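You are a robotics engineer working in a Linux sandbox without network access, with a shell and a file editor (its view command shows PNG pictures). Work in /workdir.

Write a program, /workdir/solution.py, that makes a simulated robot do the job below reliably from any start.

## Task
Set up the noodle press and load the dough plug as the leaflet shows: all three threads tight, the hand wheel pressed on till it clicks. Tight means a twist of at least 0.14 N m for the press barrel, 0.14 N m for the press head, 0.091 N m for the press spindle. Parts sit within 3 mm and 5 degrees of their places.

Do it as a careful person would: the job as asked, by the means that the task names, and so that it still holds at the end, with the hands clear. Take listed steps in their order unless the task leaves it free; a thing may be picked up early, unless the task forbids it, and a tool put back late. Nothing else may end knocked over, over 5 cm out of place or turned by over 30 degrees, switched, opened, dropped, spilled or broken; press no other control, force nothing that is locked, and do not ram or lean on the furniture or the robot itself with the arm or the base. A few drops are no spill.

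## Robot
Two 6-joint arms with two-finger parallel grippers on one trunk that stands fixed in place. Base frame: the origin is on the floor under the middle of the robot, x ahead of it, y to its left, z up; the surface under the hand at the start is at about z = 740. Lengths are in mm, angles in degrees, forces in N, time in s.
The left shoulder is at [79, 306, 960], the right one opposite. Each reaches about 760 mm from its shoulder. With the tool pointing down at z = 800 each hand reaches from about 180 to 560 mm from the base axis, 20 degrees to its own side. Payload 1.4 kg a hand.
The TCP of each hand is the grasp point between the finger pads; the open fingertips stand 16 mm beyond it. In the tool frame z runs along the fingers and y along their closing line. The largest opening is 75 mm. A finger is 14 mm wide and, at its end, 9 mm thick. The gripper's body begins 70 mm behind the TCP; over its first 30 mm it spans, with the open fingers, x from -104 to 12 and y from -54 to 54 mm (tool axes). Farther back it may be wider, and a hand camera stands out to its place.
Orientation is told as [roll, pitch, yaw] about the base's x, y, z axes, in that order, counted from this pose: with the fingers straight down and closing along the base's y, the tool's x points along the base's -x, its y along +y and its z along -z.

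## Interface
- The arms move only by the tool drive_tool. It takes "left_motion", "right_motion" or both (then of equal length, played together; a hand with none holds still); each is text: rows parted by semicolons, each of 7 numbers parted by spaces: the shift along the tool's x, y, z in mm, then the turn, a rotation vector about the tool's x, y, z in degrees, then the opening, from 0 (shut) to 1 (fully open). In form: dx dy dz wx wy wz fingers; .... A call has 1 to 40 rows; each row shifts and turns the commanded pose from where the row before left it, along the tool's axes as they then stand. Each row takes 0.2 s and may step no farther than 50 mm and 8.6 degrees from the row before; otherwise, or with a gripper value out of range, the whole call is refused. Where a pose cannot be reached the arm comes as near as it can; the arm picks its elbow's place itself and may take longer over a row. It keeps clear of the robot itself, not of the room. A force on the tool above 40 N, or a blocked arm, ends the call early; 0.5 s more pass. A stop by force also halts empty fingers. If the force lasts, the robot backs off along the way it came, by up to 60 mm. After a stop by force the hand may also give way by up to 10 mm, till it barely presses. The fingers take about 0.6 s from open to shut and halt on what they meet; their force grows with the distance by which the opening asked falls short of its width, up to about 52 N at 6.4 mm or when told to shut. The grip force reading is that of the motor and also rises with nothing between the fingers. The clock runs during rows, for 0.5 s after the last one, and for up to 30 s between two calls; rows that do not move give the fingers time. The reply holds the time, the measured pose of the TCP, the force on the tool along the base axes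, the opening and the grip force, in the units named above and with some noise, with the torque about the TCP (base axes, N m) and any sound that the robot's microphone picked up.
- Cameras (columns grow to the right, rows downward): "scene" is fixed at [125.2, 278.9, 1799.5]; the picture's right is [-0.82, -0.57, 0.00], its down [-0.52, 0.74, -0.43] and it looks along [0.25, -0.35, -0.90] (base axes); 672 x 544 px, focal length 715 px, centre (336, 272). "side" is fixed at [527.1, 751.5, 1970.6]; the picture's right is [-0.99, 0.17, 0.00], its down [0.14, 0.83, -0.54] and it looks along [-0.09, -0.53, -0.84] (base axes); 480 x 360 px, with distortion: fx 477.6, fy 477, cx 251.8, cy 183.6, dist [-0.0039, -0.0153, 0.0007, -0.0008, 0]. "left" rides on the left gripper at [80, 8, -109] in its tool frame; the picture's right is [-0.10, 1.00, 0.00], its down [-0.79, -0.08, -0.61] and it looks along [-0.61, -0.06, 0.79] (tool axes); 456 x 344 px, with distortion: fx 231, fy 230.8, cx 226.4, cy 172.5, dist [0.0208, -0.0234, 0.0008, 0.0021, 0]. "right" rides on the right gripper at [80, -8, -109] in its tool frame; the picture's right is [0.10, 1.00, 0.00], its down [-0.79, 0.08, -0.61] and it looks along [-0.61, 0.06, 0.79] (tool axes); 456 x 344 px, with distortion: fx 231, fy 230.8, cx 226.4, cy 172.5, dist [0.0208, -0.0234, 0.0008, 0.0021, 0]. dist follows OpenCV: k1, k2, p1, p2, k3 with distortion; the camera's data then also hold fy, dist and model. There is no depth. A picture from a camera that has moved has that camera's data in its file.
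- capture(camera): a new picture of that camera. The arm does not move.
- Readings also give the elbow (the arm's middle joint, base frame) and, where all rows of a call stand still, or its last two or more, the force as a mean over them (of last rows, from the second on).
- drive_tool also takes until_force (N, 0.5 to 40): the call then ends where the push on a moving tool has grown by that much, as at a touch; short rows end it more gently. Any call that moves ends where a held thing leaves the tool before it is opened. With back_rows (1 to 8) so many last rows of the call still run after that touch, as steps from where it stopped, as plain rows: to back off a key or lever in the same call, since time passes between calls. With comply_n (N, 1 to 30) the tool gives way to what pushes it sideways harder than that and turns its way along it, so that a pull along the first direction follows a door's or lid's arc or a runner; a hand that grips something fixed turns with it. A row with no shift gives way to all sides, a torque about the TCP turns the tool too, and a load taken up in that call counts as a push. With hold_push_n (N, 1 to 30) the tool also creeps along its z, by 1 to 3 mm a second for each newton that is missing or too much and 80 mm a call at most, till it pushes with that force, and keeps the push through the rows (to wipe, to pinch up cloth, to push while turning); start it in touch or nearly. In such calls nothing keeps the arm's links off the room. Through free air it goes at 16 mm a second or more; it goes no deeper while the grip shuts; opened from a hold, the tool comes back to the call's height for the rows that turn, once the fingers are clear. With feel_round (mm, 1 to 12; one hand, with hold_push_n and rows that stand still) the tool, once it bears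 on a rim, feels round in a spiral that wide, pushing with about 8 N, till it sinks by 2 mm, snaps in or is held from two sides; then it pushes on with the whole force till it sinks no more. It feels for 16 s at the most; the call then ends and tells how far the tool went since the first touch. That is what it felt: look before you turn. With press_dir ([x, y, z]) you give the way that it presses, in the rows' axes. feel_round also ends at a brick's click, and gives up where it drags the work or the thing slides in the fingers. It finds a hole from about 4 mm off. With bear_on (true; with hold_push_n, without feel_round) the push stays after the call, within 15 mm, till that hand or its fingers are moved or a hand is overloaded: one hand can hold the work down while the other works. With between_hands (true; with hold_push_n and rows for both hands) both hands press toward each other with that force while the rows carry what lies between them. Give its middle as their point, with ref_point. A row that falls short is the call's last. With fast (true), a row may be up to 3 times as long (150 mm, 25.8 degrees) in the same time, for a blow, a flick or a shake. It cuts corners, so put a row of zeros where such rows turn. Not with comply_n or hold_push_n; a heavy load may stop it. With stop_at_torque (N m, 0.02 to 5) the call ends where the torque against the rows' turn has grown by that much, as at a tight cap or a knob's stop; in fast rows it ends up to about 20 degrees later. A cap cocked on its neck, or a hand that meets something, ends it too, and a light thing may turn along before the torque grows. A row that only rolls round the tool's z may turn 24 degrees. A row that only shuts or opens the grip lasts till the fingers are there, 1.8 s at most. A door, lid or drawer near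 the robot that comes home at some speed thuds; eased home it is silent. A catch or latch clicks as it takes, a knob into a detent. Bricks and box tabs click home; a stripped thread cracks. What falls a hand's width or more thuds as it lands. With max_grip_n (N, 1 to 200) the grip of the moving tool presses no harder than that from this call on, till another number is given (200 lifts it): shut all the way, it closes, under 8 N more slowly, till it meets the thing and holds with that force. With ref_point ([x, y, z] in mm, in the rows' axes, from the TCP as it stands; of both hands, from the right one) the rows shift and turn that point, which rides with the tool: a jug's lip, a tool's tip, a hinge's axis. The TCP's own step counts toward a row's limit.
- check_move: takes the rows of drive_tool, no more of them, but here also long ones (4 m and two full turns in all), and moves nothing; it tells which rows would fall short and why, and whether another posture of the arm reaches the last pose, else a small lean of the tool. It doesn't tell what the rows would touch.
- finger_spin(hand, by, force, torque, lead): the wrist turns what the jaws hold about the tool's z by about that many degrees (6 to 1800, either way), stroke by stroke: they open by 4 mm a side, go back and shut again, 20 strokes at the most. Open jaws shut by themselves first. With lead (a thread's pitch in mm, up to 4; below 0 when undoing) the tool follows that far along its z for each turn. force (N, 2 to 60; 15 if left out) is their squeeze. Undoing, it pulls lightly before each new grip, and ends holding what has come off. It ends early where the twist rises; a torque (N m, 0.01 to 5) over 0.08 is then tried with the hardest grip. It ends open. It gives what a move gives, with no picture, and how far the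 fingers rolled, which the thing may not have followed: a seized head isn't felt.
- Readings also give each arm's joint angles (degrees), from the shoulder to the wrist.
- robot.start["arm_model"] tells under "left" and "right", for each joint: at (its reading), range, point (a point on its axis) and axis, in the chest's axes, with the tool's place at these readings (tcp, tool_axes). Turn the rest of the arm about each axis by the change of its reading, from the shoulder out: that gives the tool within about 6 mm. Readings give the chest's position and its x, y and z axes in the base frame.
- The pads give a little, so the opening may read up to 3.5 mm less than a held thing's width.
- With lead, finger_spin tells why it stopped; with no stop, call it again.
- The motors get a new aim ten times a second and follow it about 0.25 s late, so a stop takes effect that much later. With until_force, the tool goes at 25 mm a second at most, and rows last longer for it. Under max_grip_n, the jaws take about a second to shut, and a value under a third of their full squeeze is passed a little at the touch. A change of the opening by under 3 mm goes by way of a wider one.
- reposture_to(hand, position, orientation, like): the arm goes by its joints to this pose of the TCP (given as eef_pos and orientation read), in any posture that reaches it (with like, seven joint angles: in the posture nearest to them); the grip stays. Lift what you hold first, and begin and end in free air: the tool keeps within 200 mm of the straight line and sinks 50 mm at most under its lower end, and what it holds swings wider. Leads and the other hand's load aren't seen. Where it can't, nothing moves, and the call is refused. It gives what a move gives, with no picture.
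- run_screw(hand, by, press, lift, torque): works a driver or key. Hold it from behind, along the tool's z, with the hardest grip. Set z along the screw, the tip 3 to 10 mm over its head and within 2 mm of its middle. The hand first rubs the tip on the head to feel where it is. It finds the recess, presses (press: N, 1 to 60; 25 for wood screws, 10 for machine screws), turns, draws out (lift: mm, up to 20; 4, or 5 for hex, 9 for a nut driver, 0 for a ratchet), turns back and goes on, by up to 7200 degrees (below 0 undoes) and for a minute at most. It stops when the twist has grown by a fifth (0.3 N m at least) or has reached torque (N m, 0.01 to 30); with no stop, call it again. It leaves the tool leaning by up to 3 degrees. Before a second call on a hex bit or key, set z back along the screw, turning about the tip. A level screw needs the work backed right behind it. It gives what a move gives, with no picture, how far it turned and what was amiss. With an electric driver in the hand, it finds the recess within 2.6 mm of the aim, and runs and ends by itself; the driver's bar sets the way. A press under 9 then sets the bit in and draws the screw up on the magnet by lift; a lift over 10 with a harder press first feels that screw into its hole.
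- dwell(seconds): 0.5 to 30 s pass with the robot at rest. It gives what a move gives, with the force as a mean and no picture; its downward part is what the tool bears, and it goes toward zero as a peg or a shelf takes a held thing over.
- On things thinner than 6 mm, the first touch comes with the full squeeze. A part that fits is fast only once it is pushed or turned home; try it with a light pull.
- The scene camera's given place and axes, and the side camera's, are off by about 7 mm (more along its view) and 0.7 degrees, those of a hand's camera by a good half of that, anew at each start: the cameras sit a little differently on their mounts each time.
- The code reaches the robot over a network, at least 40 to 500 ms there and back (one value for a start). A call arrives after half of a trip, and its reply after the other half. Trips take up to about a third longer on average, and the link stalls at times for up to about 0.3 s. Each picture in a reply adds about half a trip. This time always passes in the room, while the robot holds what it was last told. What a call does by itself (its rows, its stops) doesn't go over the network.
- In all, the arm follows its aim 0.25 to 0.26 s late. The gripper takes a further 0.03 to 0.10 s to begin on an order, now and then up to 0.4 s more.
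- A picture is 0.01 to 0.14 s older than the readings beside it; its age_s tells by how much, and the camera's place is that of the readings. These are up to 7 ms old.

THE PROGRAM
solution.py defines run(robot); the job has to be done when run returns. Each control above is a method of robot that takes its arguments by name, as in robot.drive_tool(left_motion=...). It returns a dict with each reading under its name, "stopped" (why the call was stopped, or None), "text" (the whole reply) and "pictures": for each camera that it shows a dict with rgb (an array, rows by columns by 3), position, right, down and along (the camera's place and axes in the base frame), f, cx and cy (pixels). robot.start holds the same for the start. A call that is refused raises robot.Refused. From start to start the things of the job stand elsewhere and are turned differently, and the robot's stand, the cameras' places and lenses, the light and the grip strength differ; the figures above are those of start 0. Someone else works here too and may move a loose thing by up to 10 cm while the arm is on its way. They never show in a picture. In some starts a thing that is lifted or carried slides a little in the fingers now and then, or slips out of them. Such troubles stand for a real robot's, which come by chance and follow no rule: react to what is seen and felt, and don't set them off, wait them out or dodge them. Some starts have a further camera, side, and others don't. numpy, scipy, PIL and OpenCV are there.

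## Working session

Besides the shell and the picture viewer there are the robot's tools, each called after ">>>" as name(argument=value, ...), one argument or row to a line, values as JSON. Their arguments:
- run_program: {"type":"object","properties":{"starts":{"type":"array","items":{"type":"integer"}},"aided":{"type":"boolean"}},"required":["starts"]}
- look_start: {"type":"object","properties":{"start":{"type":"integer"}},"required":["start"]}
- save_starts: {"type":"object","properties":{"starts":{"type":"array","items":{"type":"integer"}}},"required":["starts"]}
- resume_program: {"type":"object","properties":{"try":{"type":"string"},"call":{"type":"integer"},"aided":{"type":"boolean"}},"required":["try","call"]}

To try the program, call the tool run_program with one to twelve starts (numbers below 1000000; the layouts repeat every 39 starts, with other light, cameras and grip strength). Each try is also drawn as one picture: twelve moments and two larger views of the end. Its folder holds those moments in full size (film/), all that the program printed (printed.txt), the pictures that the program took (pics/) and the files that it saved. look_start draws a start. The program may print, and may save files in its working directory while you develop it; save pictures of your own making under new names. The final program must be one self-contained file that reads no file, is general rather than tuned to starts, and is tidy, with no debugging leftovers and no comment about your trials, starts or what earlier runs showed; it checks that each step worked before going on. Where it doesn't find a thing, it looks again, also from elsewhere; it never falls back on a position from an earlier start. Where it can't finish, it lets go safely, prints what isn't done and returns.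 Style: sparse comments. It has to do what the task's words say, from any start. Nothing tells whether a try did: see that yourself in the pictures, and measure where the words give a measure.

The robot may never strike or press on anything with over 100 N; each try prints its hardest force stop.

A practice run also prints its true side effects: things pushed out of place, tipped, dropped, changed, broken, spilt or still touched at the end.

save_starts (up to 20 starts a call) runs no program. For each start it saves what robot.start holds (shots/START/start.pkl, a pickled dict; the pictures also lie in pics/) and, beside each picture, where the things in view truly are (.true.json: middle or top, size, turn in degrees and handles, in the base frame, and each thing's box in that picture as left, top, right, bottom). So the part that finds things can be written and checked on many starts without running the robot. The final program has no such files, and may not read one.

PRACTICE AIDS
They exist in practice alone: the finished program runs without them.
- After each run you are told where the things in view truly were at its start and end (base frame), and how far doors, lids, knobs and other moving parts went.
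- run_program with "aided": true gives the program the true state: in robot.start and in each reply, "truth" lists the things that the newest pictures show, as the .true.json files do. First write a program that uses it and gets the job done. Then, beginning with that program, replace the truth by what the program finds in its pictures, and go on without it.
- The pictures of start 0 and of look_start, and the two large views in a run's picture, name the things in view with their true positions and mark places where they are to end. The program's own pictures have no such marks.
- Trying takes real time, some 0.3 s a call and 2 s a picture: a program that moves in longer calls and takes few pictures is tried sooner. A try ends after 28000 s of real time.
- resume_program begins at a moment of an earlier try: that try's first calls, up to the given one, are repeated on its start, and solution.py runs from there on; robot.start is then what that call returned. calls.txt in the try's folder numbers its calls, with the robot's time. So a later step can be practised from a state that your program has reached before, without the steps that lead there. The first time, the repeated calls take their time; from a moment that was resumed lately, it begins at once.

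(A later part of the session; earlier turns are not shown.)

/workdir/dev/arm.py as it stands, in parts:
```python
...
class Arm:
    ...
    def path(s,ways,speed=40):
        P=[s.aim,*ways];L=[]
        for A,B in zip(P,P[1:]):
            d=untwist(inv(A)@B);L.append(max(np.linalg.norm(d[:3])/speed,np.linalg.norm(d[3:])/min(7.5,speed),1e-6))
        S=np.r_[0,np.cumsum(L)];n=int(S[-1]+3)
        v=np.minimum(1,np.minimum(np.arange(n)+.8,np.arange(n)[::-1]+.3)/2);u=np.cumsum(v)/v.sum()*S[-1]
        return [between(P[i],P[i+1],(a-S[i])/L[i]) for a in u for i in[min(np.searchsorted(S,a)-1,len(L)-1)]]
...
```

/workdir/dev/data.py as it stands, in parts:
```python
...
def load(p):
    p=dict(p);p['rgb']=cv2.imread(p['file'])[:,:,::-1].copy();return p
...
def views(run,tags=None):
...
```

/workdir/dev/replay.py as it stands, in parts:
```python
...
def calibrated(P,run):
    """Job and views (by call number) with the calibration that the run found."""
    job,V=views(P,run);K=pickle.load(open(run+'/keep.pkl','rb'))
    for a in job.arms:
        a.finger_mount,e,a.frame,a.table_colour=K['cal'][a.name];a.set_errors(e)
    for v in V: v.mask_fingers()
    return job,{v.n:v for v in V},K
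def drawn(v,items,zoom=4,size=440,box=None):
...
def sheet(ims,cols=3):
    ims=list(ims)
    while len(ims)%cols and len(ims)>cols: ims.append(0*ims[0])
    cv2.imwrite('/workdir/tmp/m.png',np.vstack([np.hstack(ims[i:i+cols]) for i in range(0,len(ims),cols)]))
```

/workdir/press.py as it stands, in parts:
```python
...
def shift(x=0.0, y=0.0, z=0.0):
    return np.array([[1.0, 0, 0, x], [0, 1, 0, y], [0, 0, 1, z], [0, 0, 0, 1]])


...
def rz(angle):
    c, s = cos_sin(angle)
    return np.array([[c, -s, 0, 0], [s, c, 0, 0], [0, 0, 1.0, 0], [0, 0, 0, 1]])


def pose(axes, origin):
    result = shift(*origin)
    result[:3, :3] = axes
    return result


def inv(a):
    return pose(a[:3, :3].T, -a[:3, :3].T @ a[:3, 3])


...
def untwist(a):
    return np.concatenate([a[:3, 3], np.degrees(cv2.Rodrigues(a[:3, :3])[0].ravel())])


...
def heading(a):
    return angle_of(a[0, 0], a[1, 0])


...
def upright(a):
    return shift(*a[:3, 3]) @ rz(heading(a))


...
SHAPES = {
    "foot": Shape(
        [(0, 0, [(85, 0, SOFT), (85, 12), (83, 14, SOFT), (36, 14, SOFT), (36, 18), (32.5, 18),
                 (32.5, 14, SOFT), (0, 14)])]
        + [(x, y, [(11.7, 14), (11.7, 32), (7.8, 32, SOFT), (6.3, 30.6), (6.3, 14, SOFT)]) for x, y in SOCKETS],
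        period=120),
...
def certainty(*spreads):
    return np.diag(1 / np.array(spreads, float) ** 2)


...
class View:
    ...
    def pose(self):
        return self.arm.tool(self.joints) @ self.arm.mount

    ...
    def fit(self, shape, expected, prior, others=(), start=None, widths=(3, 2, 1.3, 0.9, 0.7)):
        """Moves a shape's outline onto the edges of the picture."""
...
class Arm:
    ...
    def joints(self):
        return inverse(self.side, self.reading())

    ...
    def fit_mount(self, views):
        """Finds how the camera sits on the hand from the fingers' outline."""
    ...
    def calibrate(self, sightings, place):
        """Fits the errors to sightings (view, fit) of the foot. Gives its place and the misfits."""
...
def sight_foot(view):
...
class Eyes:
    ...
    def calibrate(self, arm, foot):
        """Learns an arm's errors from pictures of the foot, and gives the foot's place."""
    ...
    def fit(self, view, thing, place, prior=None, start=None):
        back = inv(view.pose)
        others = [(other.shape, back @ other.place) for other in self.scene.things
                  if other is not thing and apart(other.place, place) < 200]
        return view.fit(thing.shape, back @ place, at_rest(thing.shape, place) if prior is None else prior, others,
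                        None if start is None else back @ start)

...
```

>>> run_program(
  starts=[0,5,3,1],
  aided=true,
)

```text
start 0: the program ran to its end; ended at 925 s after 394 calls; force stops 0; side effects: none; picture: runs/031_start0/film.png
truly, at the start (base frame, mm): press foot middle [457.0, -86.0, 756.0], turned -77.0 degrees; noodle dish middle [419.0, 141.0, 754.0], turned -158.0 degrees; press leg middle [581.0, 226.0, 790.0], turned -102.0 degrees; press leg middle [571.0, 177.0, 790.0], turned -102.0 degrees; press leg middle [561.0, 128.0, 790.0], turned -102.0 degrees; press cradle middle [447.0, 354.0, 748.0], turned 168.0 degrees; noodle die middle [323.0, -229.0, 749.0], turned -102.0 degrees; dough plug middle [307.0, -378.0, 760.0], turned 117.0 degrees; piston middle [310.0, -304.0, 755.0], turned 23.0 degrees; press barrel middle [395.0, -324.0, 778.0], turned 10.0 degrees; press head middle [428.0, -244.0, 757.0], turned 6.0 degrees; press spindle middle [313.0, 32.0, 767.0], turned 55.0 degrees; hand wheel middle [553.0, -372.0, 753.0], turned -79.0 degrees; chilli paste pot middle [344.0, 505.0, 753.0], turned -90.0 degrees; dough saucer middle [364.0, -430.0, 747.0], turned -90.0 degrees; pot cap middle [434.0, 505.0, 745.0], turned -90.0 degrees
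truly, at the end (base frame, mm): press foot middle [457.0, -86.0, 756.0], turned -77.0 degrees; noodle dish middle [456.0, -84.0, 768.0], turned 120.0 degrees; press leg middle [412.0, -38.0, 798.0], turned -128.0 degrees; press leg middle [437.0, -149.0, 798.0], turned -139.0 degrees; press leg middle [521.0, -71.0, 798.0], turned -127.0 degrees; press cradle middle [472.0, -94.0, 791.0], turned 118.0 degrees; noodle die middle [323.0, -229.0, 749.0], turned -102.0 degrees; dough plug middle [307.0, -378.0, 760.0], turned 117.0 degrees; piston middle [310.0, -304.0, 755.0], turned 23.0 degrees; press barrel middle [395.0, -324.0, 778.0], turned 10.0 degrees; press head middle [428.0, -244.0, 757.0], turned 6.0 degrees; press spindle middle [313.0, 32.0, 767.0], turned 55.0 degrees; hand wheel middle [553.0, -372.0, 753.0], turned -79.0 degrees; dough saucer middle [364.0, -430.0, 747.0], turned -90.0 degrees; chilli paste pot middle [344.0, 505.0, 753.0], turned -90.0 degrees; pot cap middle [434.0, 505.0, 745.0], turned -90.0 degrees
Trying again, as the left arm stopped in row 9 (left hand): the held thing left the tool; the commanded pose is now the measured one.
Stopped, as the cradle has fallen and was not found. Not fitted: cradle, die, barrel, plug, piston, head, spindle, wheel.
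cpu 157 calls 395

start 5: the program ran to its end; ended at 1263 s after 574 calls; force stops 0; side effects: none; picture: runs/031_start5/film.png
truly, at the start (base frame, mm): press foot middle [354.0, 15.0, 756.0], turned -91.0 degrees; noodle dish middle [293.0, 185.0, 754.0], turned -109.0 degrees; press leg middle [521.0, 278.0, 790.0], turned -92.0 degrees; press leg middle [520.0, 228.0, 790.0], turned -92.0 degrees; press leg middle [518.0, 178.0, 790.0], turned -92.0 degrees; press cradle middle [334.0, 350.0, 748.0], turned 132.0 degrees; noodle die middle [454.0, -335.0, 749.0], turned 26.0 degrees; dough plug middle [443.0, -223.0, 760.0], turned -62.0 degrees; piston middle [535.0, 57.0, 755.0], turned 0.0 degrees; press barrel middle [391.0, -137.0, 778.0], turned -8.0 degrees; press head middle [501.0, -103.0, 757.0], turned -67.0 degrees; press spindle middle [546.0, 387.0, 767.0], turned 59.0 degrees; hand wheel middle [401.0, 166.0, 753.0], turned 164.0 degrees; chilli paste pot middle [294.0, 605.0, 753.0], turned -90.0 degrees; pot cap middle [384.0, 605.0, 745.0], turned -90.0 degrees; dough saucer middle [314.0, -330.0, 747.0], turned -90.0 degrees
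truly, at the end (base frame, mm): press foot middle [354.0, 15.0, 756.0], turned -91.0 degrees; noodle dish middle [354.0, 16.0, 768.0], turned -89.0 degrees; press leg middle [322.0, 73.0, 798.0], turned -125.0 degrees; press leg middle [319.0, -41.0, 799.0], turned -103.0 degrees; press leg middle [420.0, 14.0, 798.0], turned -48.0 degrees; press cradle middle [346.0, 30.0, 837.0], turned 28.0 degrees; piston middle [353.0, 15.0, 910.0], turned -5.0 degrees; press barrel middle [354.0, 15.0, 876.0], turned 21.0 degrees; press head middle [354.0, 15.0, 923.0], turned -3.0 degrees; press spindle middle [354.0, 15.0, 954.0], turned 14.0 degrees; hand wheel middle [354.0, 15.0, 984.0], turned 163.0 degrees; dough saucer middle [314.0, -330.0, 747.0], turned -90.0 degrees; chilli paste pot middle [294.0, 605.0, 753.0], turned -90.0 degrees; pot cap middle [384.0, 605.0, 745.0], turned -90.0 degrees; thumb nut middle [489.0, 610.0, 748.0], turned -90.0 degrees; pin rack middle [519.0, 203.0, 753.0], turned -92.0 degrees
Trying again, as the left arm stopped in row 15 (left hand): the held thing left the tool; the commanded pose is now the measured one.
cpu 66 calls 575

start 3: the program ran to its end; ended at 1031 s after 506 calls; force stops 0; side effects: none; picture: runs/031_start3/film.png
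truly, at the start (base frame, mm): press foot middle [300.0, -40.0, 756.0], turned 88.0 degrees; noodle dish middle [294.0, 192.0, 754.0], turned 100.0 degrees; press leg middle [470.0, 243.0, 790.0], turned -99.0 degrees; press leg middle [462.0, 194.0, 790.0], turned -99.0 degrees; press leg middle [454.0, 145.0, 790.0], turned -99.0 degrees; press cradle middle [295.0, 343.0, 748.0], turned 20.0 degrees; noodle die middle [448.0, 25.0, 749.0], turned 106.0 degrees; dough plug middle [381.0, -448.0, 760.0], turned -166.0 degrees; piston middle [356.0, -297.0, 755.0], turned -99.0 degrees; press barrel middle [473.0, -350.0, 778.0], turned -48.0 degrees; press head middle [452.0, -129.0, 757.0], turned 126.0 degrees; press spindle middle [351.0, 97.0, 767.0], turned 127.0 degrees; hand wheel middle [324.0, -179.0, 753.0], turned 81.0 degrees; pin rack middle [458.0, 169.0, 753.0], turned -99.0 degrees; dough saucer middle [264.0, -430.0, 747.0], turned -90.0 degrees; leaflet middle [616.0, -20.0, 873.0], turned -90.0 degrees
truly, at the end (base frame, mm): press foot middle [300.0, -40.0, 756.0], turned 88.0 degrees; noodle dish middle [300.0, -38.0, 768.0], turned 65.0 degrees; press leg middle [234.0, -37.0, 799.0], turned -142.0 degrees; press leg middle [335.0, 16.0, 798.0], turned -157.0 degrees; press leg middle [331.0, -98.0, 798.0], turned -158.0 degrees; press cradle middle [309.0, -26.0, 837.0], turned -32.0 degrees; noodle die middle [300.0, -40.0, 846.0], turned 116.0 degrees; piston middle [301.0, -40.0, 910.0], turned -53.0 degrees; press barrel middle [300.0, -40.0, 876.0], turned 9.0 degrees; press head middle [300.0, -40.0, 923.0], turned 142.0 degrees; press spindle middle [300.0, -40.0, 954.0], turned -166.0 degrees; hand wheel middle [300.0, -40.0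, 984.0], turned 139.0 degrees; dough saucer middle [264.0, -430.0, 747.0], turned -90.0 degrees; chilli paste pot middle [244.0, 505.0, 753.0], turned -90.0 degrees; pot cap middle [334.0, 505.0, 745.0], turned -90.0 degrees; thumb nut middle [439.0, 510.0, 748.0], turned -90.0 degrees
cpu 46 calls 507

start 1: the program ran to its end; ended at 220 s after 104 calls; force stops 0; side effects: none; picture: runs/031_start1/film.png
truly, at the start (base frame, mm): press foot middle [336.0, 0.0, 756.0], turned -99.0 degrees; noodle dish middle [314.0, 160.0, 754.0], turned -90.0 degrees; press leg middle [537.0, 281.0, 790.0], turned -100.0 degrees; press leg middle [528.0, 232.0, 790.0], turned -100.0 degrees; press leg middle [519.0, 183.0, 790.0], turned -100.0 degrees; press cradle middle [378.0, 311.0, 748.0], turned 74.0 degrees; noodle die middle [307.0, -153.0, 749.0], turned -157.0 degrees; dough plug middle [357.0, -266.0, 760.0], turned 3.0 degrees; piston middle [289.0, -254.0, 755.0], turned -133.0 degrees; press barrel middle [497.0, 19.0, 778.0], turned 111.0 degrees; press head middle [566.0, -267.0, 757.0], turned -175.0 degrees; press spindle middle [236.0, 156.0, 767.0], turned -124.0 degrees; hand wheel middle [459.0, -199.0, 753.0], turned 160.0 degrees; pin rack middle [523.0, 208.0, 753.0], turned -100.0 degrees; dough saucer middle [314.0, -380.0, 747.0], turned -90.0 degrees; leaflet middle [692.0, 12.0, 873.0], turned -90.0 degrees
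truly, at the end (base frame, mm): press foot middle [336.0, 0.0, 756.0], turned -99.0 degrees; noodle dish middle [314.0, 160.0, 754.0], turned -90.0 degrees; press leg middle [537.0, 281.0, 790.0], turned -100.0 degrees; press leg middle [528.0, 232.0, 790.0], turned -100.0 degrees; press leg middle [519.0, 183.0, 790.0], turned -100.0 degrees; press cradle middle [378.0, 311.0, 748.0], turned 74.0 degrees; noodle die middle [307.0, -153.0, 749.0], turned -157.0 degrees; dough plug middle [357.0, -266.0, 760.0], turned 3.0 degrees; piston middle [289.0, -254.0, 755.0], turned -133.0 degrees; press barrel middle [497.0, 19.0, 778.0], turned 111.0 degrees; press head middle [566.0, -267.0, 757.0], turned -175.0 degrees; press spindle middle [236.0, 156.0, 767.0], turned -124.0 degrees; hand wheel middle [459.0, -199.0, 753.0], turned 160.0 degrees; dough saucer middle [314.0, -380.0, 747.0], turned -90.0 degrees; pot cap middle [384.0, 555.0, 745.0], turned -90.0 degrees; thumb nut middle [489.0, 560.0, 748.0], turned -90.0 degrees
Stopped, as the right hand camera could not be calibrated on the foot. Not fitted: dish, leg, leg, leg, cradle, die, barrel, plug, piston, head, spindle, wheel.
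cpu 16 calls 105
```

```bash
cd /workdir; grep -A22 "======== cradle" runs/031_start0/trace.txt | cut -c1-230; echo; grep -B6 -A40 "left the tool" runs/031_start5/trace.txt | cut -c1-230 | head -64; echo; cat runs/031_start1/trace.txt | cut -c1-300
```

```text
 186  354.8 fit_part ======== cradle cpu33
 188  360.1   track cradle False q0.20/468 [457.4 373.2 740.0] y18 l0.0 true[359 368 740] t0 err[98.8 5.3 0.0]
 188  360.1 look_for !! cradle
 190  363.4   track cradle False q0.18/528 [457.4 373.2 740.0] y18 l0.0 true[359 368 740] t0 err[98.8 5.3 0.0]
 192  366.6   track cradle False q0.10/485 [457.4 373.2 740.0] y18 l0.0 true[359 368 740] t0 err[98.8 5.3 0.0]
 194  371.6   track cradle True q0.17/492 best0.82 of 2 [364.5 369.9 739.3] y14 l0.1 true[359 368 740] t0 err[5.9 2.0 -0.7]
 194  371.6   close_in !! False
 196  377.3   track cradle True q0.79/476 [364.3 371.9 740.1] y14 l0.3 true[359 368 740] t0 err[5.7 4.1 0.1]
 201  385.1   track cradle True q0.78/475 [364.1 371.8 739.7] y14 l0.3 true[359 368 740] t0 err[5.6 3.9 -0.3]
 204  389.7   shut F[-1 0 -2] Mz-0.01 w48.5 z767.7
 204  389.7   take_hold left tilt28 q[-19 15 145 -7 74 -32] left[1.2 -0.3 1.1 0.2 0.1 0.3]
 206  392.2   load q0.73/406 best0.74 of 16 d [-0.6 0.4 -0.9 -0.5 0.3 -0.2] [358.6 370.4 773.3] y14 l1.4 true[353 367 772] t1 err[6.0 3.5 1.3]
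 206  392.2 put berth [461.0 -86.5 829.7] y12 l0.0
 213  410.3   load q0.56/404 best0.56 of 16 d [0.0 0.0 0.0 0.0 0.0 0.0] [461.5 -86.2 851.9] y13 l0.1 true[461 -88 850] t0 err[0.0 2.1 1.9]
 213  410.3   track foot True q0.80/103 [460.8 -85.7 740.6] y13 l0.6 true[457 -86 740] t0 err[3.8 0.3 0.6]
 213  410.3   line_up (0, None) tilt28 q[47 52 52 48 102 26] bias[0.1 -0.4 -1.1 0.3 0.2 0.1]
 217  420.5   feel_round r1.7 f2.5 F[-2 2 1] Mz-0.02 w47.7 z871.8 true[461 -90 841] t1 err[-1.4 1.8 1.9] 
 218  424.2   feel_round r2.4 f3.5 F[-1 -0 3] Mz0.00 w47.7 z871.1 true[462 -91 841] t1 err[-1.7 1.1 1.3] 
 219  428.3   feel_round r3.1 f4.5 F[-0 2 2] Mz-0.03 w47.7 z870.2 true[461 -92 840] t1 err[-1.1 1.2 1.4] 
 220  432.8   feel_round r3.8 f5.5 F[0 1 3] Mz0.00 w47.7 z869.4 true[461 -93 839] t2 err[-1.5 0.8 1.6] 
 221  437.6   feel_round r4.5 f6.5 F[-1 1 4] Mz-0.06 w47.8 z866.6 true[461 -94 836] t4 err[-2.0 1.4 1.8] 
 223  443.8   feel_round r1.7 f2.5 F[1 -1 2] Mz0.00 w47.8 z868.5 true[462 -93 836] t3 err[-1.2 1.8 3.7] 
 224  447.4   feel_round r2.4 f3.5 F[2 -2 4] Mz0.02 w47.8 z868.0 true[463 -94 836] t3 err[-1.2 2.1 3.2] 

 434  924.5   track spindle True q0.80/116 [536.5 387.3 740.0] y-0 l0.4 true[546 387 740] t0 err[-9.5 0.3 0.0]
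 438  930.9   track spindle True q0.80/116 [536.3 388.5 740.2] y-0 l0.8 true[546 387 740] t0 err[-9.7 1.5 0.2]
 442  937.7   shut F[2 -0 2] Mz-0.02 w24.6 z784.8
 442  937.7   take_hold left tilt20 q[-10 48 81 28 93 6] left[1.0 0.1 -0.2 0.1 0.3 -0.0]
 444  940.2   load q0.83/89 d [0.1 0.2 -0.8 0.5 -0.6 -0.1] [530.4 388.0 768.6] y-0 l0.6 true[540 386 768] t2 err[-9.6 2.0 0.6]
 444  940.2 put berth [341.9 15.1 941.1] y80 l0.0
 445  944.1     play 20 !! n row 15 (left hand): the held thing left the tool F[-2 -0 -0] Mz0.07 w0.0 z950.5 q5 6 lag[0.0 0.0 0.0 0.0 0.0 0.0] true[515 540 735] t90 err[19.2 -150.9 170.2]
 445  944.1 line_up TROUBLE the left arm stopped in row 15 (left hand): the held thing left the tool; the commanded pose is now the measured one
 445  944.1 put TROUBLE the left arm stopped in row 15 (left hand): the held thing left the tool; the commanded pose is now the measured one
 445  944.1 transfer TROUBLE the left arm stopped in row 15 (left hand): the held thing left the tool; the commanded pose is now the measured one
 445  944.1 recover !! spindle true[515 540 735] t90 err[15.4 -152.0 33.6]
 448  950.1 search !! spindle cpu42
 450  954.0   suspects q0.59/37 best0.73 of 19 ['[571.4 147.4 753.5] y102 l88.2', '[796.0 400.8 744.7] y-116 l73.6'] true[515 540 735] t90 err[21.3 -151.5 5.2]
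 454  965.6   suspects q0.37/115 best0.53 of 15 [] true[515 540 735] t90 err[21.3 -151.5 5.2]
 454  965.6   suspects q0.37/120 best0.57 of 15 [] true[515 540 735] t90 err[21.3 -151.5 5.2]
 454  965.6   examine q0.47/126 best0.53 of 2 None
 458  973.0   suspects q0.10/122 best0.56 of 17 [] true[515 540 735] t90 err[21.3 -151.5 5.2]
 458  973.0   suspects q0.24/122 best0.59 of 14 [] true[515 540 735] t90 err[21.3 -151.5 5.2]
 458  973.0   examine q0.53/122 best0.57 of 2 None
 460  977.3   suspects q0.53/126 best0.83 of 19 ['[501.3 569.3 751.9] y-80 l88.6', '[489.4 698.9 743.6] y-117 l71.1'] true[515 540 735] t90 err[21.3 -151.5 5.2]
 464  993.6   suspects q0.49/119 best0.81 of 14 ['[500.4 569.3 751.3] y-80 l87.9', '[512.3 557.7 744.1] y-100 l73.1'] true[515 540 735] t90 err[21.3 -151.5 5.2]
 464  993.6   suspects q0.48/122 best0.81 of 14 ['[502.2 569.1 751.8] y99 l90.1', '[497.3 559.3 744.0] y-86 l74.9'] true[515 540 735] t90 err[21.3 -151.5 5.2]
 464  993.6   examine q0.81/117 best0.81 of 22 [500.5 570.4 750.4] y-79 l88.1
 464  993.6   search !! True [500.5 570.4 750.4] y-79 l88.1 true[515 540 735] t90 err[-14.5 30.4 15.4] cpu61
 466 1004.2   track spindle True q0.82/120 [502.8 567.1 750.0] y103 l90.8 true[515 540 735] t90 err[-12.2 27.1 15.0]
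 469 1009.0   track spindle True q0.80/120 [502.2 569.0 749.4] y100 l93.2 true[515 540 735] t90 err[-12.8 29.0 14.4]
 474 1018.1   shut F[2 -0 1] Mz-0.08 w24.6 z759.8
 474 1018.1   take_hold left tilt34 q[-12 65 68 43 125 -93] left[-1.8 -1.3 1.9 0.0 -0.6 0.0]
 476 1020.6   load q0.83/74 d [0.9 0.2 -0.6 0.2 -1.1 -0.0] [498.0 568.3 773.7] y137 l91.9 true[511 540 759] t90 err[-13.0 28.3 14.7]
 476 1020.6 put berth [341.9 15.1 941.1] y80 l0.0
 483 1040.7   load q0.86/76 d [-1.3 -0.5 -1.7 -0.0 0.1 -0.1] [340.9 13.8 951.9] y10 l0.2 true[353 12 950] t3 err[-12.1 1.8 1.9]
 483 1040.7   track head True q0.88/169 [339.4 16.3 907.0] y80 l0.1 true[354 15 906] t0 err[-14.6 1.3 1.0]
 487 1047.0   load q0.83/76 d [-0.0 0.0 -0.0 -0.1 -0.0 0.0] [339.4 15.6 952.0] y10 l0.2 true[351 14 950] t3 err[-11.6 1.6 2.0]
 487 1047.0   track head True q0.88/171 [339.4 16.1 906.8] y80 l0.1 true[354 15 906] t0 err[-14.6 1.1 0.8]
 487 1047.0   line_up (290, (300, 170)) tilt58 q[63 9 102 42 144 62] bias[-0.1 -0.6 -0.0 -0.2 0.4 0.0]
 491 1055.3   sink True off[-0.5 -0.5 -0.1] F[0 -1 2] Mz-0.02 w24.6 z982.7 true[352 14 938] t6 err[-13.2 1.6 1.8]
 492 1058.8   feel_round r2.0 f3.0 F[-1 -1 3] Mz0.01 w24.6 z982.3 true[352 14 938] t6 err[-13.1 1.7 1.4] thud, thud
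 493 1065.2     play 18  F[-4 0 -1] Mz0.08 w24.6 z982.9 q5 -76 lag[0.1 0.9 0.0 1.8 -0.6 -0.4] true[354 15 938] t6 err[-15.2 -0.8 2.2]
 500 1078.8   shut F[0 0 0] Mz-0.03 w24.6 z981.4
 501 1085.3     play 19  F[-4 1 1] Mz0.07 w24.7 z979.7 q5 -77 lag[0.2 0.7 -0.4 1.4 -0.1 0.3] true[353 13 937] t0 err[-15.0 0.1 0.1]
 506 1095.5   shut F[0 2 0] Mz0.02 w24.7 z980.1
 507 1101.2     play 19  F[-4 1 0] Mz0.02 w24.7 z979.0 q5 -76 lag[-0.1 0.4 -0.4 0.7 -0.1 -0.2] true[353 15 936] t0 err[-13.4 0.5 0.1]
 511 1109.5   shut F[1 -0 -0] Mz0.02 w24.6 z978.7
 512 1114.5     play 19  F[-8 0 -0] Mz0.05 w24.5 z977.3 q5 -76 lag[0.0 0.2 -0.2 0.6 -0.3 -0.3] true[354 14 934] t0 err[-12.7 2.2 0.4]
 516 1123.0   shut F[-0 -2 0] Mz0.01 w24.5 z977.0
 517 1128.8     play 19  F[-7 2 -0] Mz0.01 w24.5 z975.6 q5 -76 lag[-0.2 0.2 -0.3 0.7 -0.1 -0.3] true[353 14 933] t0 err[-13.4 0.6 -0.3]
 521 1137.2   shut F[0 3 1] Mz0.00 w24.9 z974.9
 522 1144.1     play 19  F[-6 1 0] Mz0.06 w24.8 z973.6 q5 -76 lag[-0.1 0.2 -0.4 0.8 -0.3 -0.5] true[353 14 931] t0 err[-13.1 1.7 -0.3]
 526 1152.6   shut F[1 -1 2] Mz-0.01 w24.7 z974.1
 527 1159.9     play 19  F[-3 1 1] Mz0.03 w24.7 z972.8 q5 -76 lag[-0.2 0.2 -0.2 0.8 -0.3 -0.5] true[354 14 930] t0 err[-13.5 1.0 -0.1]

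  35   69.2   calibrate right n11 [2 3 13 1 245 276 7 230 3 2 6] [0.0 0.8 -0.6 0.8 2.3 0.4 -0.3 -0.1 0.6 -0.1 0.1 2.1 -0.1 -0.3 0.0 0.3 -0.6 -1.1 0.0 0.1 0.0]
  69  139.9   calibrate right n11 [64 34 10 3 240 280 8 6 4 4 5] [0.0 0.5 -0.5 0.6 2.3 0.5 -0.3 -0.2 0.5 -0.2 0.1 1.3 -0.5 -0.1 0.0 0.3 -0.8 -1.0 0.0 0.1 0.0]
 103  210.2   calibrate right n12 [3 5 105 14 4 251 263 7 211 6 1 6] [0.0 0.8 -0.7 0.9 2.3 0.3 -0.1 -0.2 0.5 -0.1 0.1 2.0 -0.1 -0.3 0.0 0.2 -0.5 -1.3 0.0 0.1 0.1]
 103  210.2 prepare TROUBLE the right hand camera could not be calibrated on the foot
 103  210.2 withdraw END 12 left
```

View /workdir/runs/031_start0/film.png

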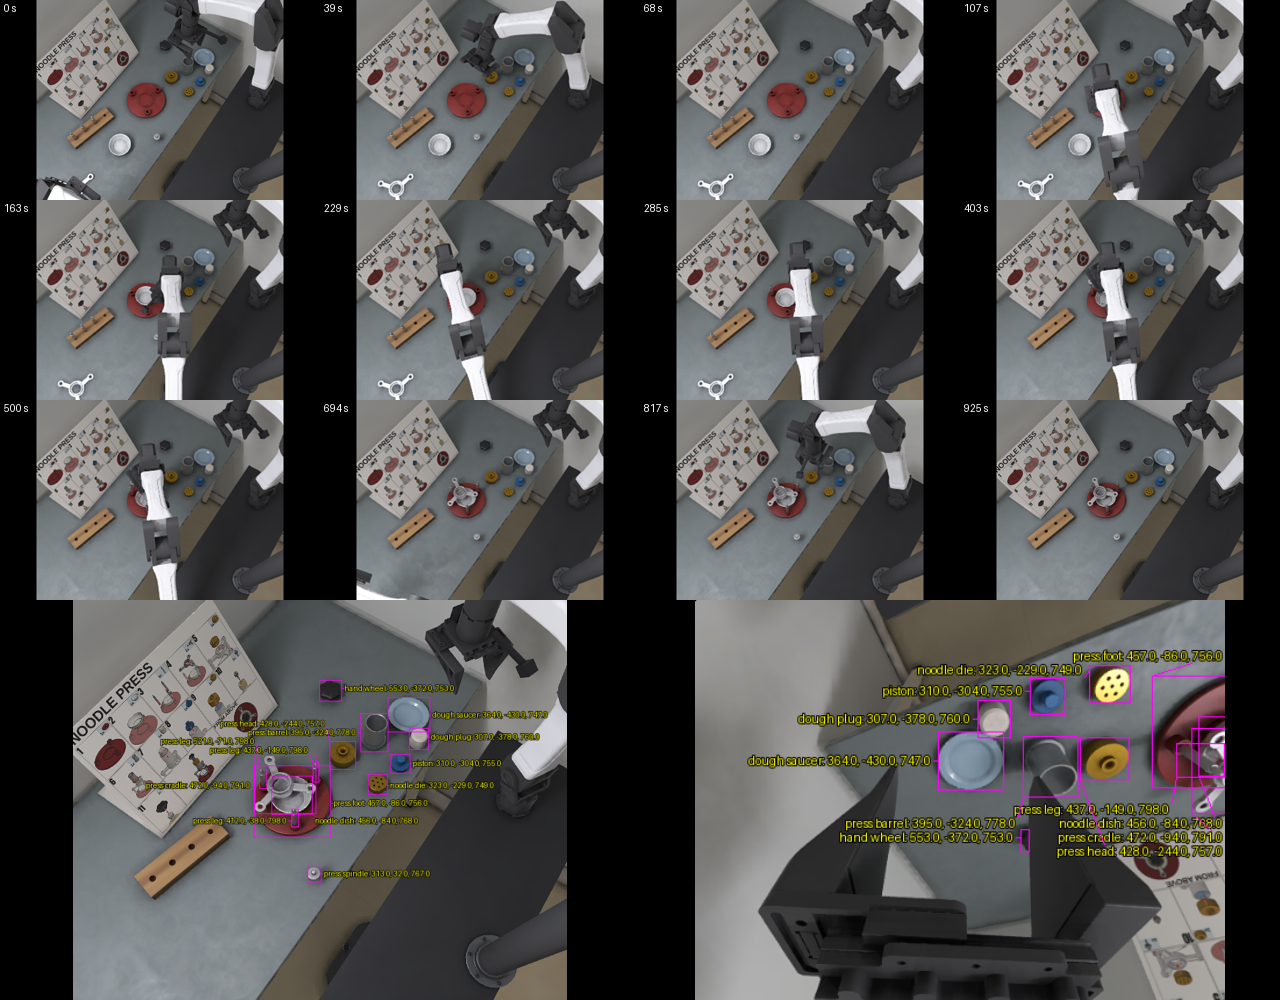

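```bash
cd /workdir; grep -A75 "======== cradle" runs/031_start0/trace.txt | cut -c1-200 | tail -53 | grep -v "feel_round r[123]" | head -36; cat > tmp/w.py <<'E'
import sys;sys.path[:0]=['/workdir','/workdir/dev']
import press as P,numpy as np,replay,cv2
np.set_printoptions(suppress=True,precision=2,linewidth=200)
run='runs/031_start0'
job,V,K=replay.calibrated(P,run);L=replay.load(run)
ims=[]
for n in (206,213):
    f=max([f for f in K['fits'] if f[0]==n and f[1]=='cradle'],key=lambda f:f[4]);ims.append(replay.drawn(V[n],[(P.SHAPES['cradle'],f[3])],size=640))
    print([t for t in L[n]['r']['truth'] if 'cradle' in t['name'] or 'foot' in t['name']])
for n in range(204,214):
    print(n,L[n]['name'],L[n]['r'].get('left_grip_width'),[(t['centre'],t['yaw'],t['tilt']) for t in L[n]['r']['truth'] if 'cradle' in t['name']])
replay.sheet(ims,2)
E
python tmp/w.py
```

```text
 227  460.9   feel_round r4.5 f6.5 F[3 -1 5] Mz0.02 w47.8 z865.3 true[463 -95 833] t5 err[-2.0 1.0 3.5] 
 227  460.9   sink !! False off[0.9 -7.4 6.9] F[3 -1 5] Mz0.02 w47.8 z865.3 true[463 -95 833] t5 err[-2.0 1.0 3.5]
 232  469.4   load q0.54/402 best0.55 of 16 d [0.0 0.0 0.0 0.0 0.0 0.0] [460.9 -85.4 853.6] y13 l0.3 true[461 -86 850] t2 err[-0.6 0.9 3.6]
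 232  469.4   track foot True q0.82/108 [460.1 -86.5 740.1] y13 l0.5 true[457 -86 740] t0 err[3.1 -0.5 0.1]
 232  469.4   line_up (0, None) tilt28 q[47 52 51 49 102 26] bias[0.1 0.1 -1.4 0.9 -0.0 0.0]
 244  504.7   feel_round r4.5 f6.5 F[1 -2 5] Mz-0.01 w47.8 z865.6 true[459 -95 823] t10 err[-1.9 1.2 13.8] 
 244  504.7   sink !! False off[-2.1 -6.6 7.6] F[1 -2 5] Mz-0.01 w47.8 z865.6 true[459 -95 823] t10 err[-1.9 1.2 13.8]
 250  514.9   load q0.49/402 best0.57 of 16 d [0.0 0.0 0.0 0.0 0.0 0.0] [460.3 -87.1 852.3] y13 l0.3 true[459 -88 838] t9 err[0.8 1.2 14.3]
 250  514.9   track foot True q0.80/102 [460.7 -85.8 740.4] y13 l0.7 true[457 -86 740] t0 err[3.7 0.2 0.4]
 250  514.9   line_up (0, None) tilt28 q[47 52 53 48 102 26] bias[0.0 -0.3 -1.2 0.5 0.4 -0.0]
 252  519.7     play 11 !! in row 9 (left hand): the held thing left the tool F[6 -7 1] Mz0.09 w21.7 z873.7 q5 27 lag[0.0 0.0 0.0 0.0 0.0 0.0] true[487 -86 783] t0 err[-23.3 -0.6 61.9]
 252  519.7 feel_round TROUBLE the left arm stopped in row 9 (left hand): the held thing left the tool; the commanded pose is now the measured one
 252  519.7 sink TROUBLE the left arm stopped in row 9 (left hand): the held thing left the tool; the commanded pose is now the measured one
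 252  519.7 put TROUBLE the left arm stopped in row 9 (left hand): the held thing left the tool; the commanded pose is now the measured one
 252  519.7 transfer TROUBLE the left arm stopped in row 9 (left hand): the held thing left the tool; the commanded pose is now the measured one
 252  519.7 recover !! cradle true[487 -86 783] t0 err[-26.3 -0.9 69.3]
 254  523.6 search !! cradle cpu38
 256  528.8   suspects q0.47/443 best0.57 of 7 [] true[487 -86 783] t0 err[-122.5 458.1 -43.3]
 258  535.5   suspects q0.60/180 best0.60 of 7 [] true[487 -86 783] t0 err[-122.5 458.1 -43.3]
 261  547.4   suspects q0.69/490 best0.69 of 7 ['[405.9 547.2 741.2] y43 l1.9'] true[487 -86 783] t0 err[-122.5 458.1 -43.3]
 266  563.5   suspects q0.32/500 best0.44 of 7 [] true[487 -86 783] t0 err[-122.5 458.1 -43.3]
 266  563.5   suspects q0.47/496 best0.47 of 7 [] true[487 -86 783] t0 err[-122.5 458.1 -43.3]
 266  563.5   examine q0.37/500 best0.45 of 2 None
 269  572.3   suspects q0.47/476 best0.69 of 7 ['[412.4 551.8 742.2] y45 l0.9', '[359.3 557.9 741.4] y8 l0.7'] true[487 -86 783] t0 err[-122.5 458.1 -43.3]
 274  587.0   suspects q0.47/497 best0.47 of 7 [] true[487 -86 783] t0 err[-122.5 458.1 -43.3]
 274  587.0   suspects q0.46/497 best0.49 of 7 [] true[487 -86 783] t0 err[-122.5 458.1 -43.3]
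 274  587.0   examine q0.47/486 best0.48 of 2 None
 278  595.1   suspects q0.46/493 best0.53 of 7 [] true[487 -86 783] t0 err[-122.5 458.1 -43.3]
 278  595.1   suspects q0.52/485 best0.52 of 7 [] true[487 -86 783] t0 err[-122.5 458.1 -43.3]
 278  595.1   examine q0.48/496 best0.55 of 2 None
 280  600.7   suspects q0.47/318 best0.57 of 7 [] true[487 -86 783] t0 err[-122.5 458.1 -43.3]
 282  606.1   suspects q0.57/156 best0.58 of 7 [] true[487 -86 783] t0 err[-122.5 458.1 -43.3]
 284  612.0   suspects q0.49/296 best0.54 of 7 [] true[487 -86 783] t0 err[-122.5 458.1 -43.3]
 286  617.9   suspects q0.45/221 best0.84 of 7 ['[537.8 -130.1 739.9] y90 l0.0', '[525.6 -118.8 753.3] y96 l0.2'] true[487 -86 783] t0 err[-122.5 458.1 -43.3]
 291  631.6   suspects q0.37/279 best0.41 of 7 [] true[487 -86 783] t0 err[-122.5 458.1 -43.3]
 291  631.6   suspects q0.40/374 best0.40 of 7 [] true[487 -86 783] t0 err[-122.5 458.1 -43.3]
[{'name': 'press foot', 'centre': [457.0, -86.0, 756.0], 'size': [170.0, 170.0, 32.0], 'yaw': -77.0, 'tilt': 0, 'foot_top_z': [740.0, 772.0]}, {'name': 'press cradle', 'centre': [348.0, 351.0, 782.0], 'size': [138.0, 123.0, 17.0], 'yaw': 164.0, 'tilt': 1, 'foot_top_z': [772.0, 793.0]}]
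[{'name': 'press foot', 'centre': [457.0, -86.0, 756.0], 'size': [170.0, 170.0, 32.0], 'yaw': -77.0, 'tilt': 0, 'foot_top_z': [740.0, 772.0]}, {'name': 'press cradle', 'centre': [454.0, -103.0, 859.0], 'size': [138.0, 123.0, 17.0], 'yaw': 153.0, 'tilt': 0, 'foot_top_z': [850.0, 868.0]}]
204 drive_tool 48.5 [([354.0, 353.0, 749.0], 164.0, 0)]
205 drive_tool 48.5 [([348.0, 351.0, 782.0], 164.0, 1)]
206 capture None [([348.0, 351.0, 782.0], 164.0, 1)]
207 drive_tool 48.5 [([346.0, 350.0, 850.0], 164.0, 1)]
208 drive_tool 47.7 [([451.0, -99.0, 856.0], 153.0, 1)]
209 drive_tool 47.7 [([452.0, -102.0, 852.0], 152.0, 1)]
210 drive_tool 47.7 [([452.0, -101.0, 856.0], 153.0, 1)]
211 drive_tool 47.7 [([454.0, -102.0, 860.0], 153.0, 1)]
212 drive_tool 47.7 [([454.0, -103.0, 859.0], 153.0, 0)]
213 capture None [([454.0, -103.0, 859.0], 153.0, 0)]
```

View /workdir/tmp/m.png

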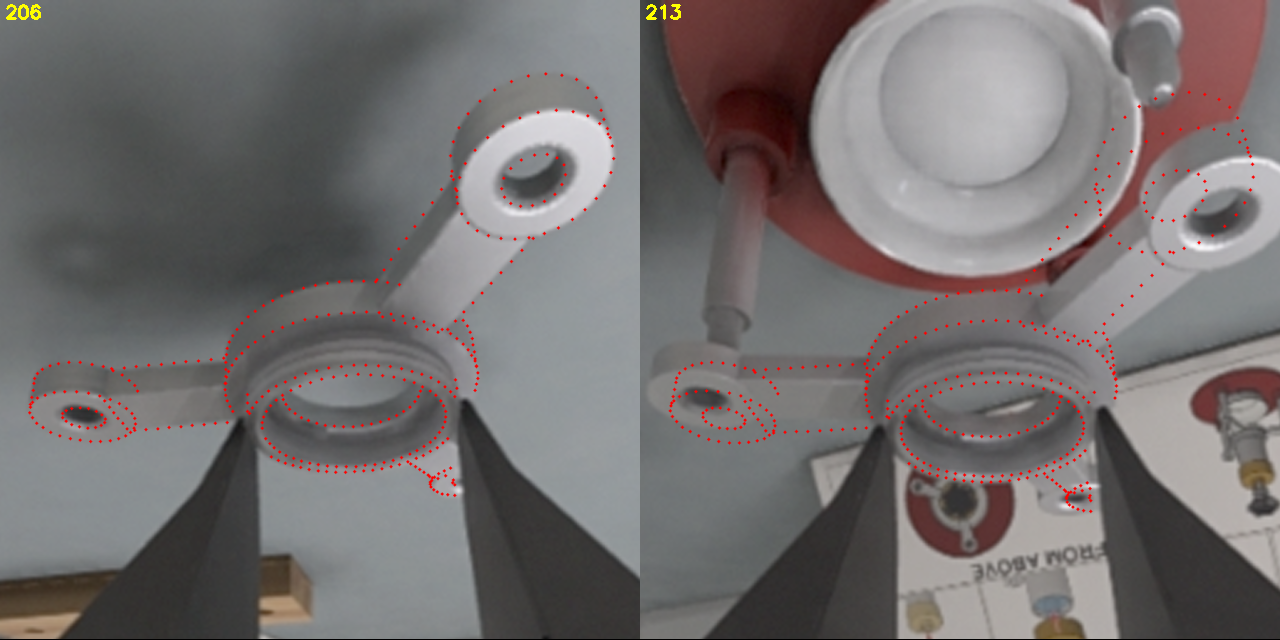

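```bash
cd /workdir; cat > tmp/w.py <<'E'
import sys;sys.path[:0]=['/workdir','/workdir/dev']
import press as P,numpy as np,replay,cv2
np.set_printoptions(suppress=True,precision=1,linewidth=200)
run='runs/031_start1'
job,V=replay.views(P,run);V=[v for v in V if v.n<=35];a=job.arms[0];a.fit_mount(V[:8])
S=[(v,f) for v in V for f in [P.sight_foot(v)] if f]
seen=P.upright(S[-1][0].pose@S[-1][1].pose);pl,sc=a.calibrate(S,P.shift(z=740-seen[2,3])@seen);ims=[]
for (v,f),s in zip(S,sc):
    g=v.fit(P.SHAPES['foot'],P.inv(v.pose)@pl,P.certainty(15,15,15,4,4,30))
    e=P.inv(pl)@v.pose@f.pose;e=e@P.rz(-120*round(P.heading(e)/120))
    print(v.n,v.joints.round(),'%.0f q%.2f/%d'%(s,f.quality,f.count),P.untwist(e),'refit q%.2f'%g.quality,P.untwist(P.inv(pl)@v.pose@g.pose))
    if s>100 or len(ims)==0: ims.append(replay.drawn(v,[(P.SHAPES['foot'],f.pose),(P.SHAPES['foot'],P.inv(v.pose)@pl)],size=500))
replay.sheet(ims,2)
E
python tmp/w.py
```

```text
7 [18. 14. 94. 73. 90.  0.] 2 q0.82/523 [ 0.2 -0.5 -0.7 -0.1 -0.   0.1] refit q0.81 [ 0.1 -0.4 -0.5 -0.   0.   0.2]
9 [52. 14. 94. 72. 90.  0.] 2 q0.79/496 [ 0.5 -0.7 -0.3  0.1 -0.1 -0. ] refit q0.79 [ 0.7 -0.9 -0.7  0.  -0.2 -0. ]
19 [  32.   40.   72.   75.   67. -108.] 15 q0.79/495 [ 1.1  1.4 -0.3 -0.3  0.3  0. ] refit q0.79 [ 1.1  1.4 -0.3 -0.2  0.2  0. ]
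21 [ 59.  37.  82.  63. 100. -79.] 1 q0.84/512 [ 0.2 -0.3  0.4 -0.2  0.1 -0.1] refit q0.85 [ 0.2 -0.3  0.4 -0.1  0.1 -0.1]
23 [ 34.  15. 111.  42.  70. -58.] 245 q0.77/509 [-0.1 -0.5 -2.  -0.8 -3.5 -0.7] refit q0.78 [-1.8 -0.8 -1.2  0.2  3.4 -0.2]
25 [ 49.   2. 126.  28.  90.   0.] 270 q0.76/499 [-1.2  1.  -1.7  0.5  3.5  0.1] refit q0.76 [-1.2  1.  -1.8  0.5  3.6  0.1]
27 [49. 40. 74. 66. 90.  0.] 7 q0.84/513 [-0.7  1.1  0.8  0.2 -0.   0.1] refit q0.84 [-0.6  1.1  0.8  0.1 -0.1  0.1]
29 [ 51.  18. 101.  49.  93.  17.] 252 q0.76/536 [-1.1 -1.1 -3.5 -3.5 -0.4  1.7] refit q0.75 [-0.1  0.8  0.8 -2.3 -1.9  0.3]
31 [ 66.  22. 100.  52. 113.  76.] 3 q0.80/496 [ 0.1 -0.8 -0.1  0.2 -0.  -0. ] refit q0.80 [ 0.1 -0.7 -0.1  0.3 -0.1 -0.1]
33 [38. 36. 82. 64. 80. 79.] 1 q0.84/517 [-0.  -0.1  0.2 -0.1  0.  -0.1] refit q0.84 [-0.  -0.1  0.2  0.  -0.1 -0.2]
35 [ 65.  40.  71.  76. 113. 109.] 6 q0.82/492 [-0.7  0.6 -0.7  0.1 -0.3  0. ] refit q0.82 [-0.7  0.6 -0.7  0.2 -0.3  0. ]
```

View /workdir/tmp/m.png

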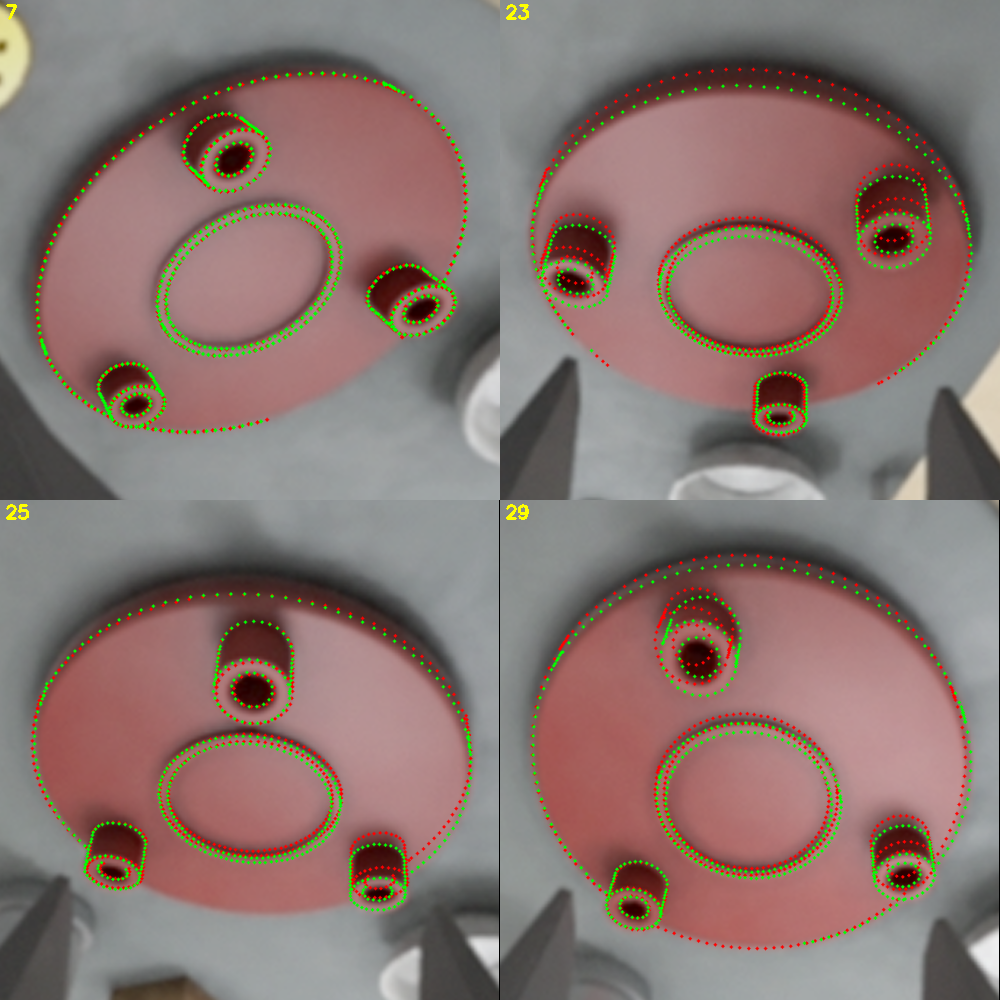

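```bash
cd /workdir; ls; wc -l src/*.py; ls runs | tail -20; ls tmp dev
```

```text
build.py
dev
mont.py
pics
press.py
runs
shots
solution.py
src
start0
tmp
trace.txt
  112 src/a_geometry.py
  123 src/b_shapes.py
  217 src/c_vision.py
  258 src/d_arm.py
  179 src/e_scene.py
  307 src/f_finding.py
  191 src/g_plan.py
  389 src/h_job.py
 1776 total
023_start114
023_start17
023_start25
023_start26
023_start70
023_start86
024_start3
025_start3
026_start3
027_start0
027_start3
028_start0
028_start3
028_start5
029_start5
030_start5
031_start0
031_start1
031_start3
031_start5
dev:
__pycache__
arm.py
calib.py
data.py
ed.py
ex.py
exp1.py
fake.py
hand.py
hook.py
kin.py
lib.py
replay.py
shapefit.py
shapes.py
trace.py
vis.py
wraps.py

tmp:
X.pkl
cal.pkl
cal.py
e.py
err.py
err2.py
fing.pkl
fing.py
fr.py
g.py
k.py
keep.pkl
l33.py
lay.py
lie.py
log.pkl
m.png
m1.png
obs.py
p0.txt
p1.txt
p2.txt
plan.py
press_old.py
reach.py
s0.png
s0l.png
show.py
src_028
stat.py
t.py
t2.py
t3.py
t4.py
w.py
```

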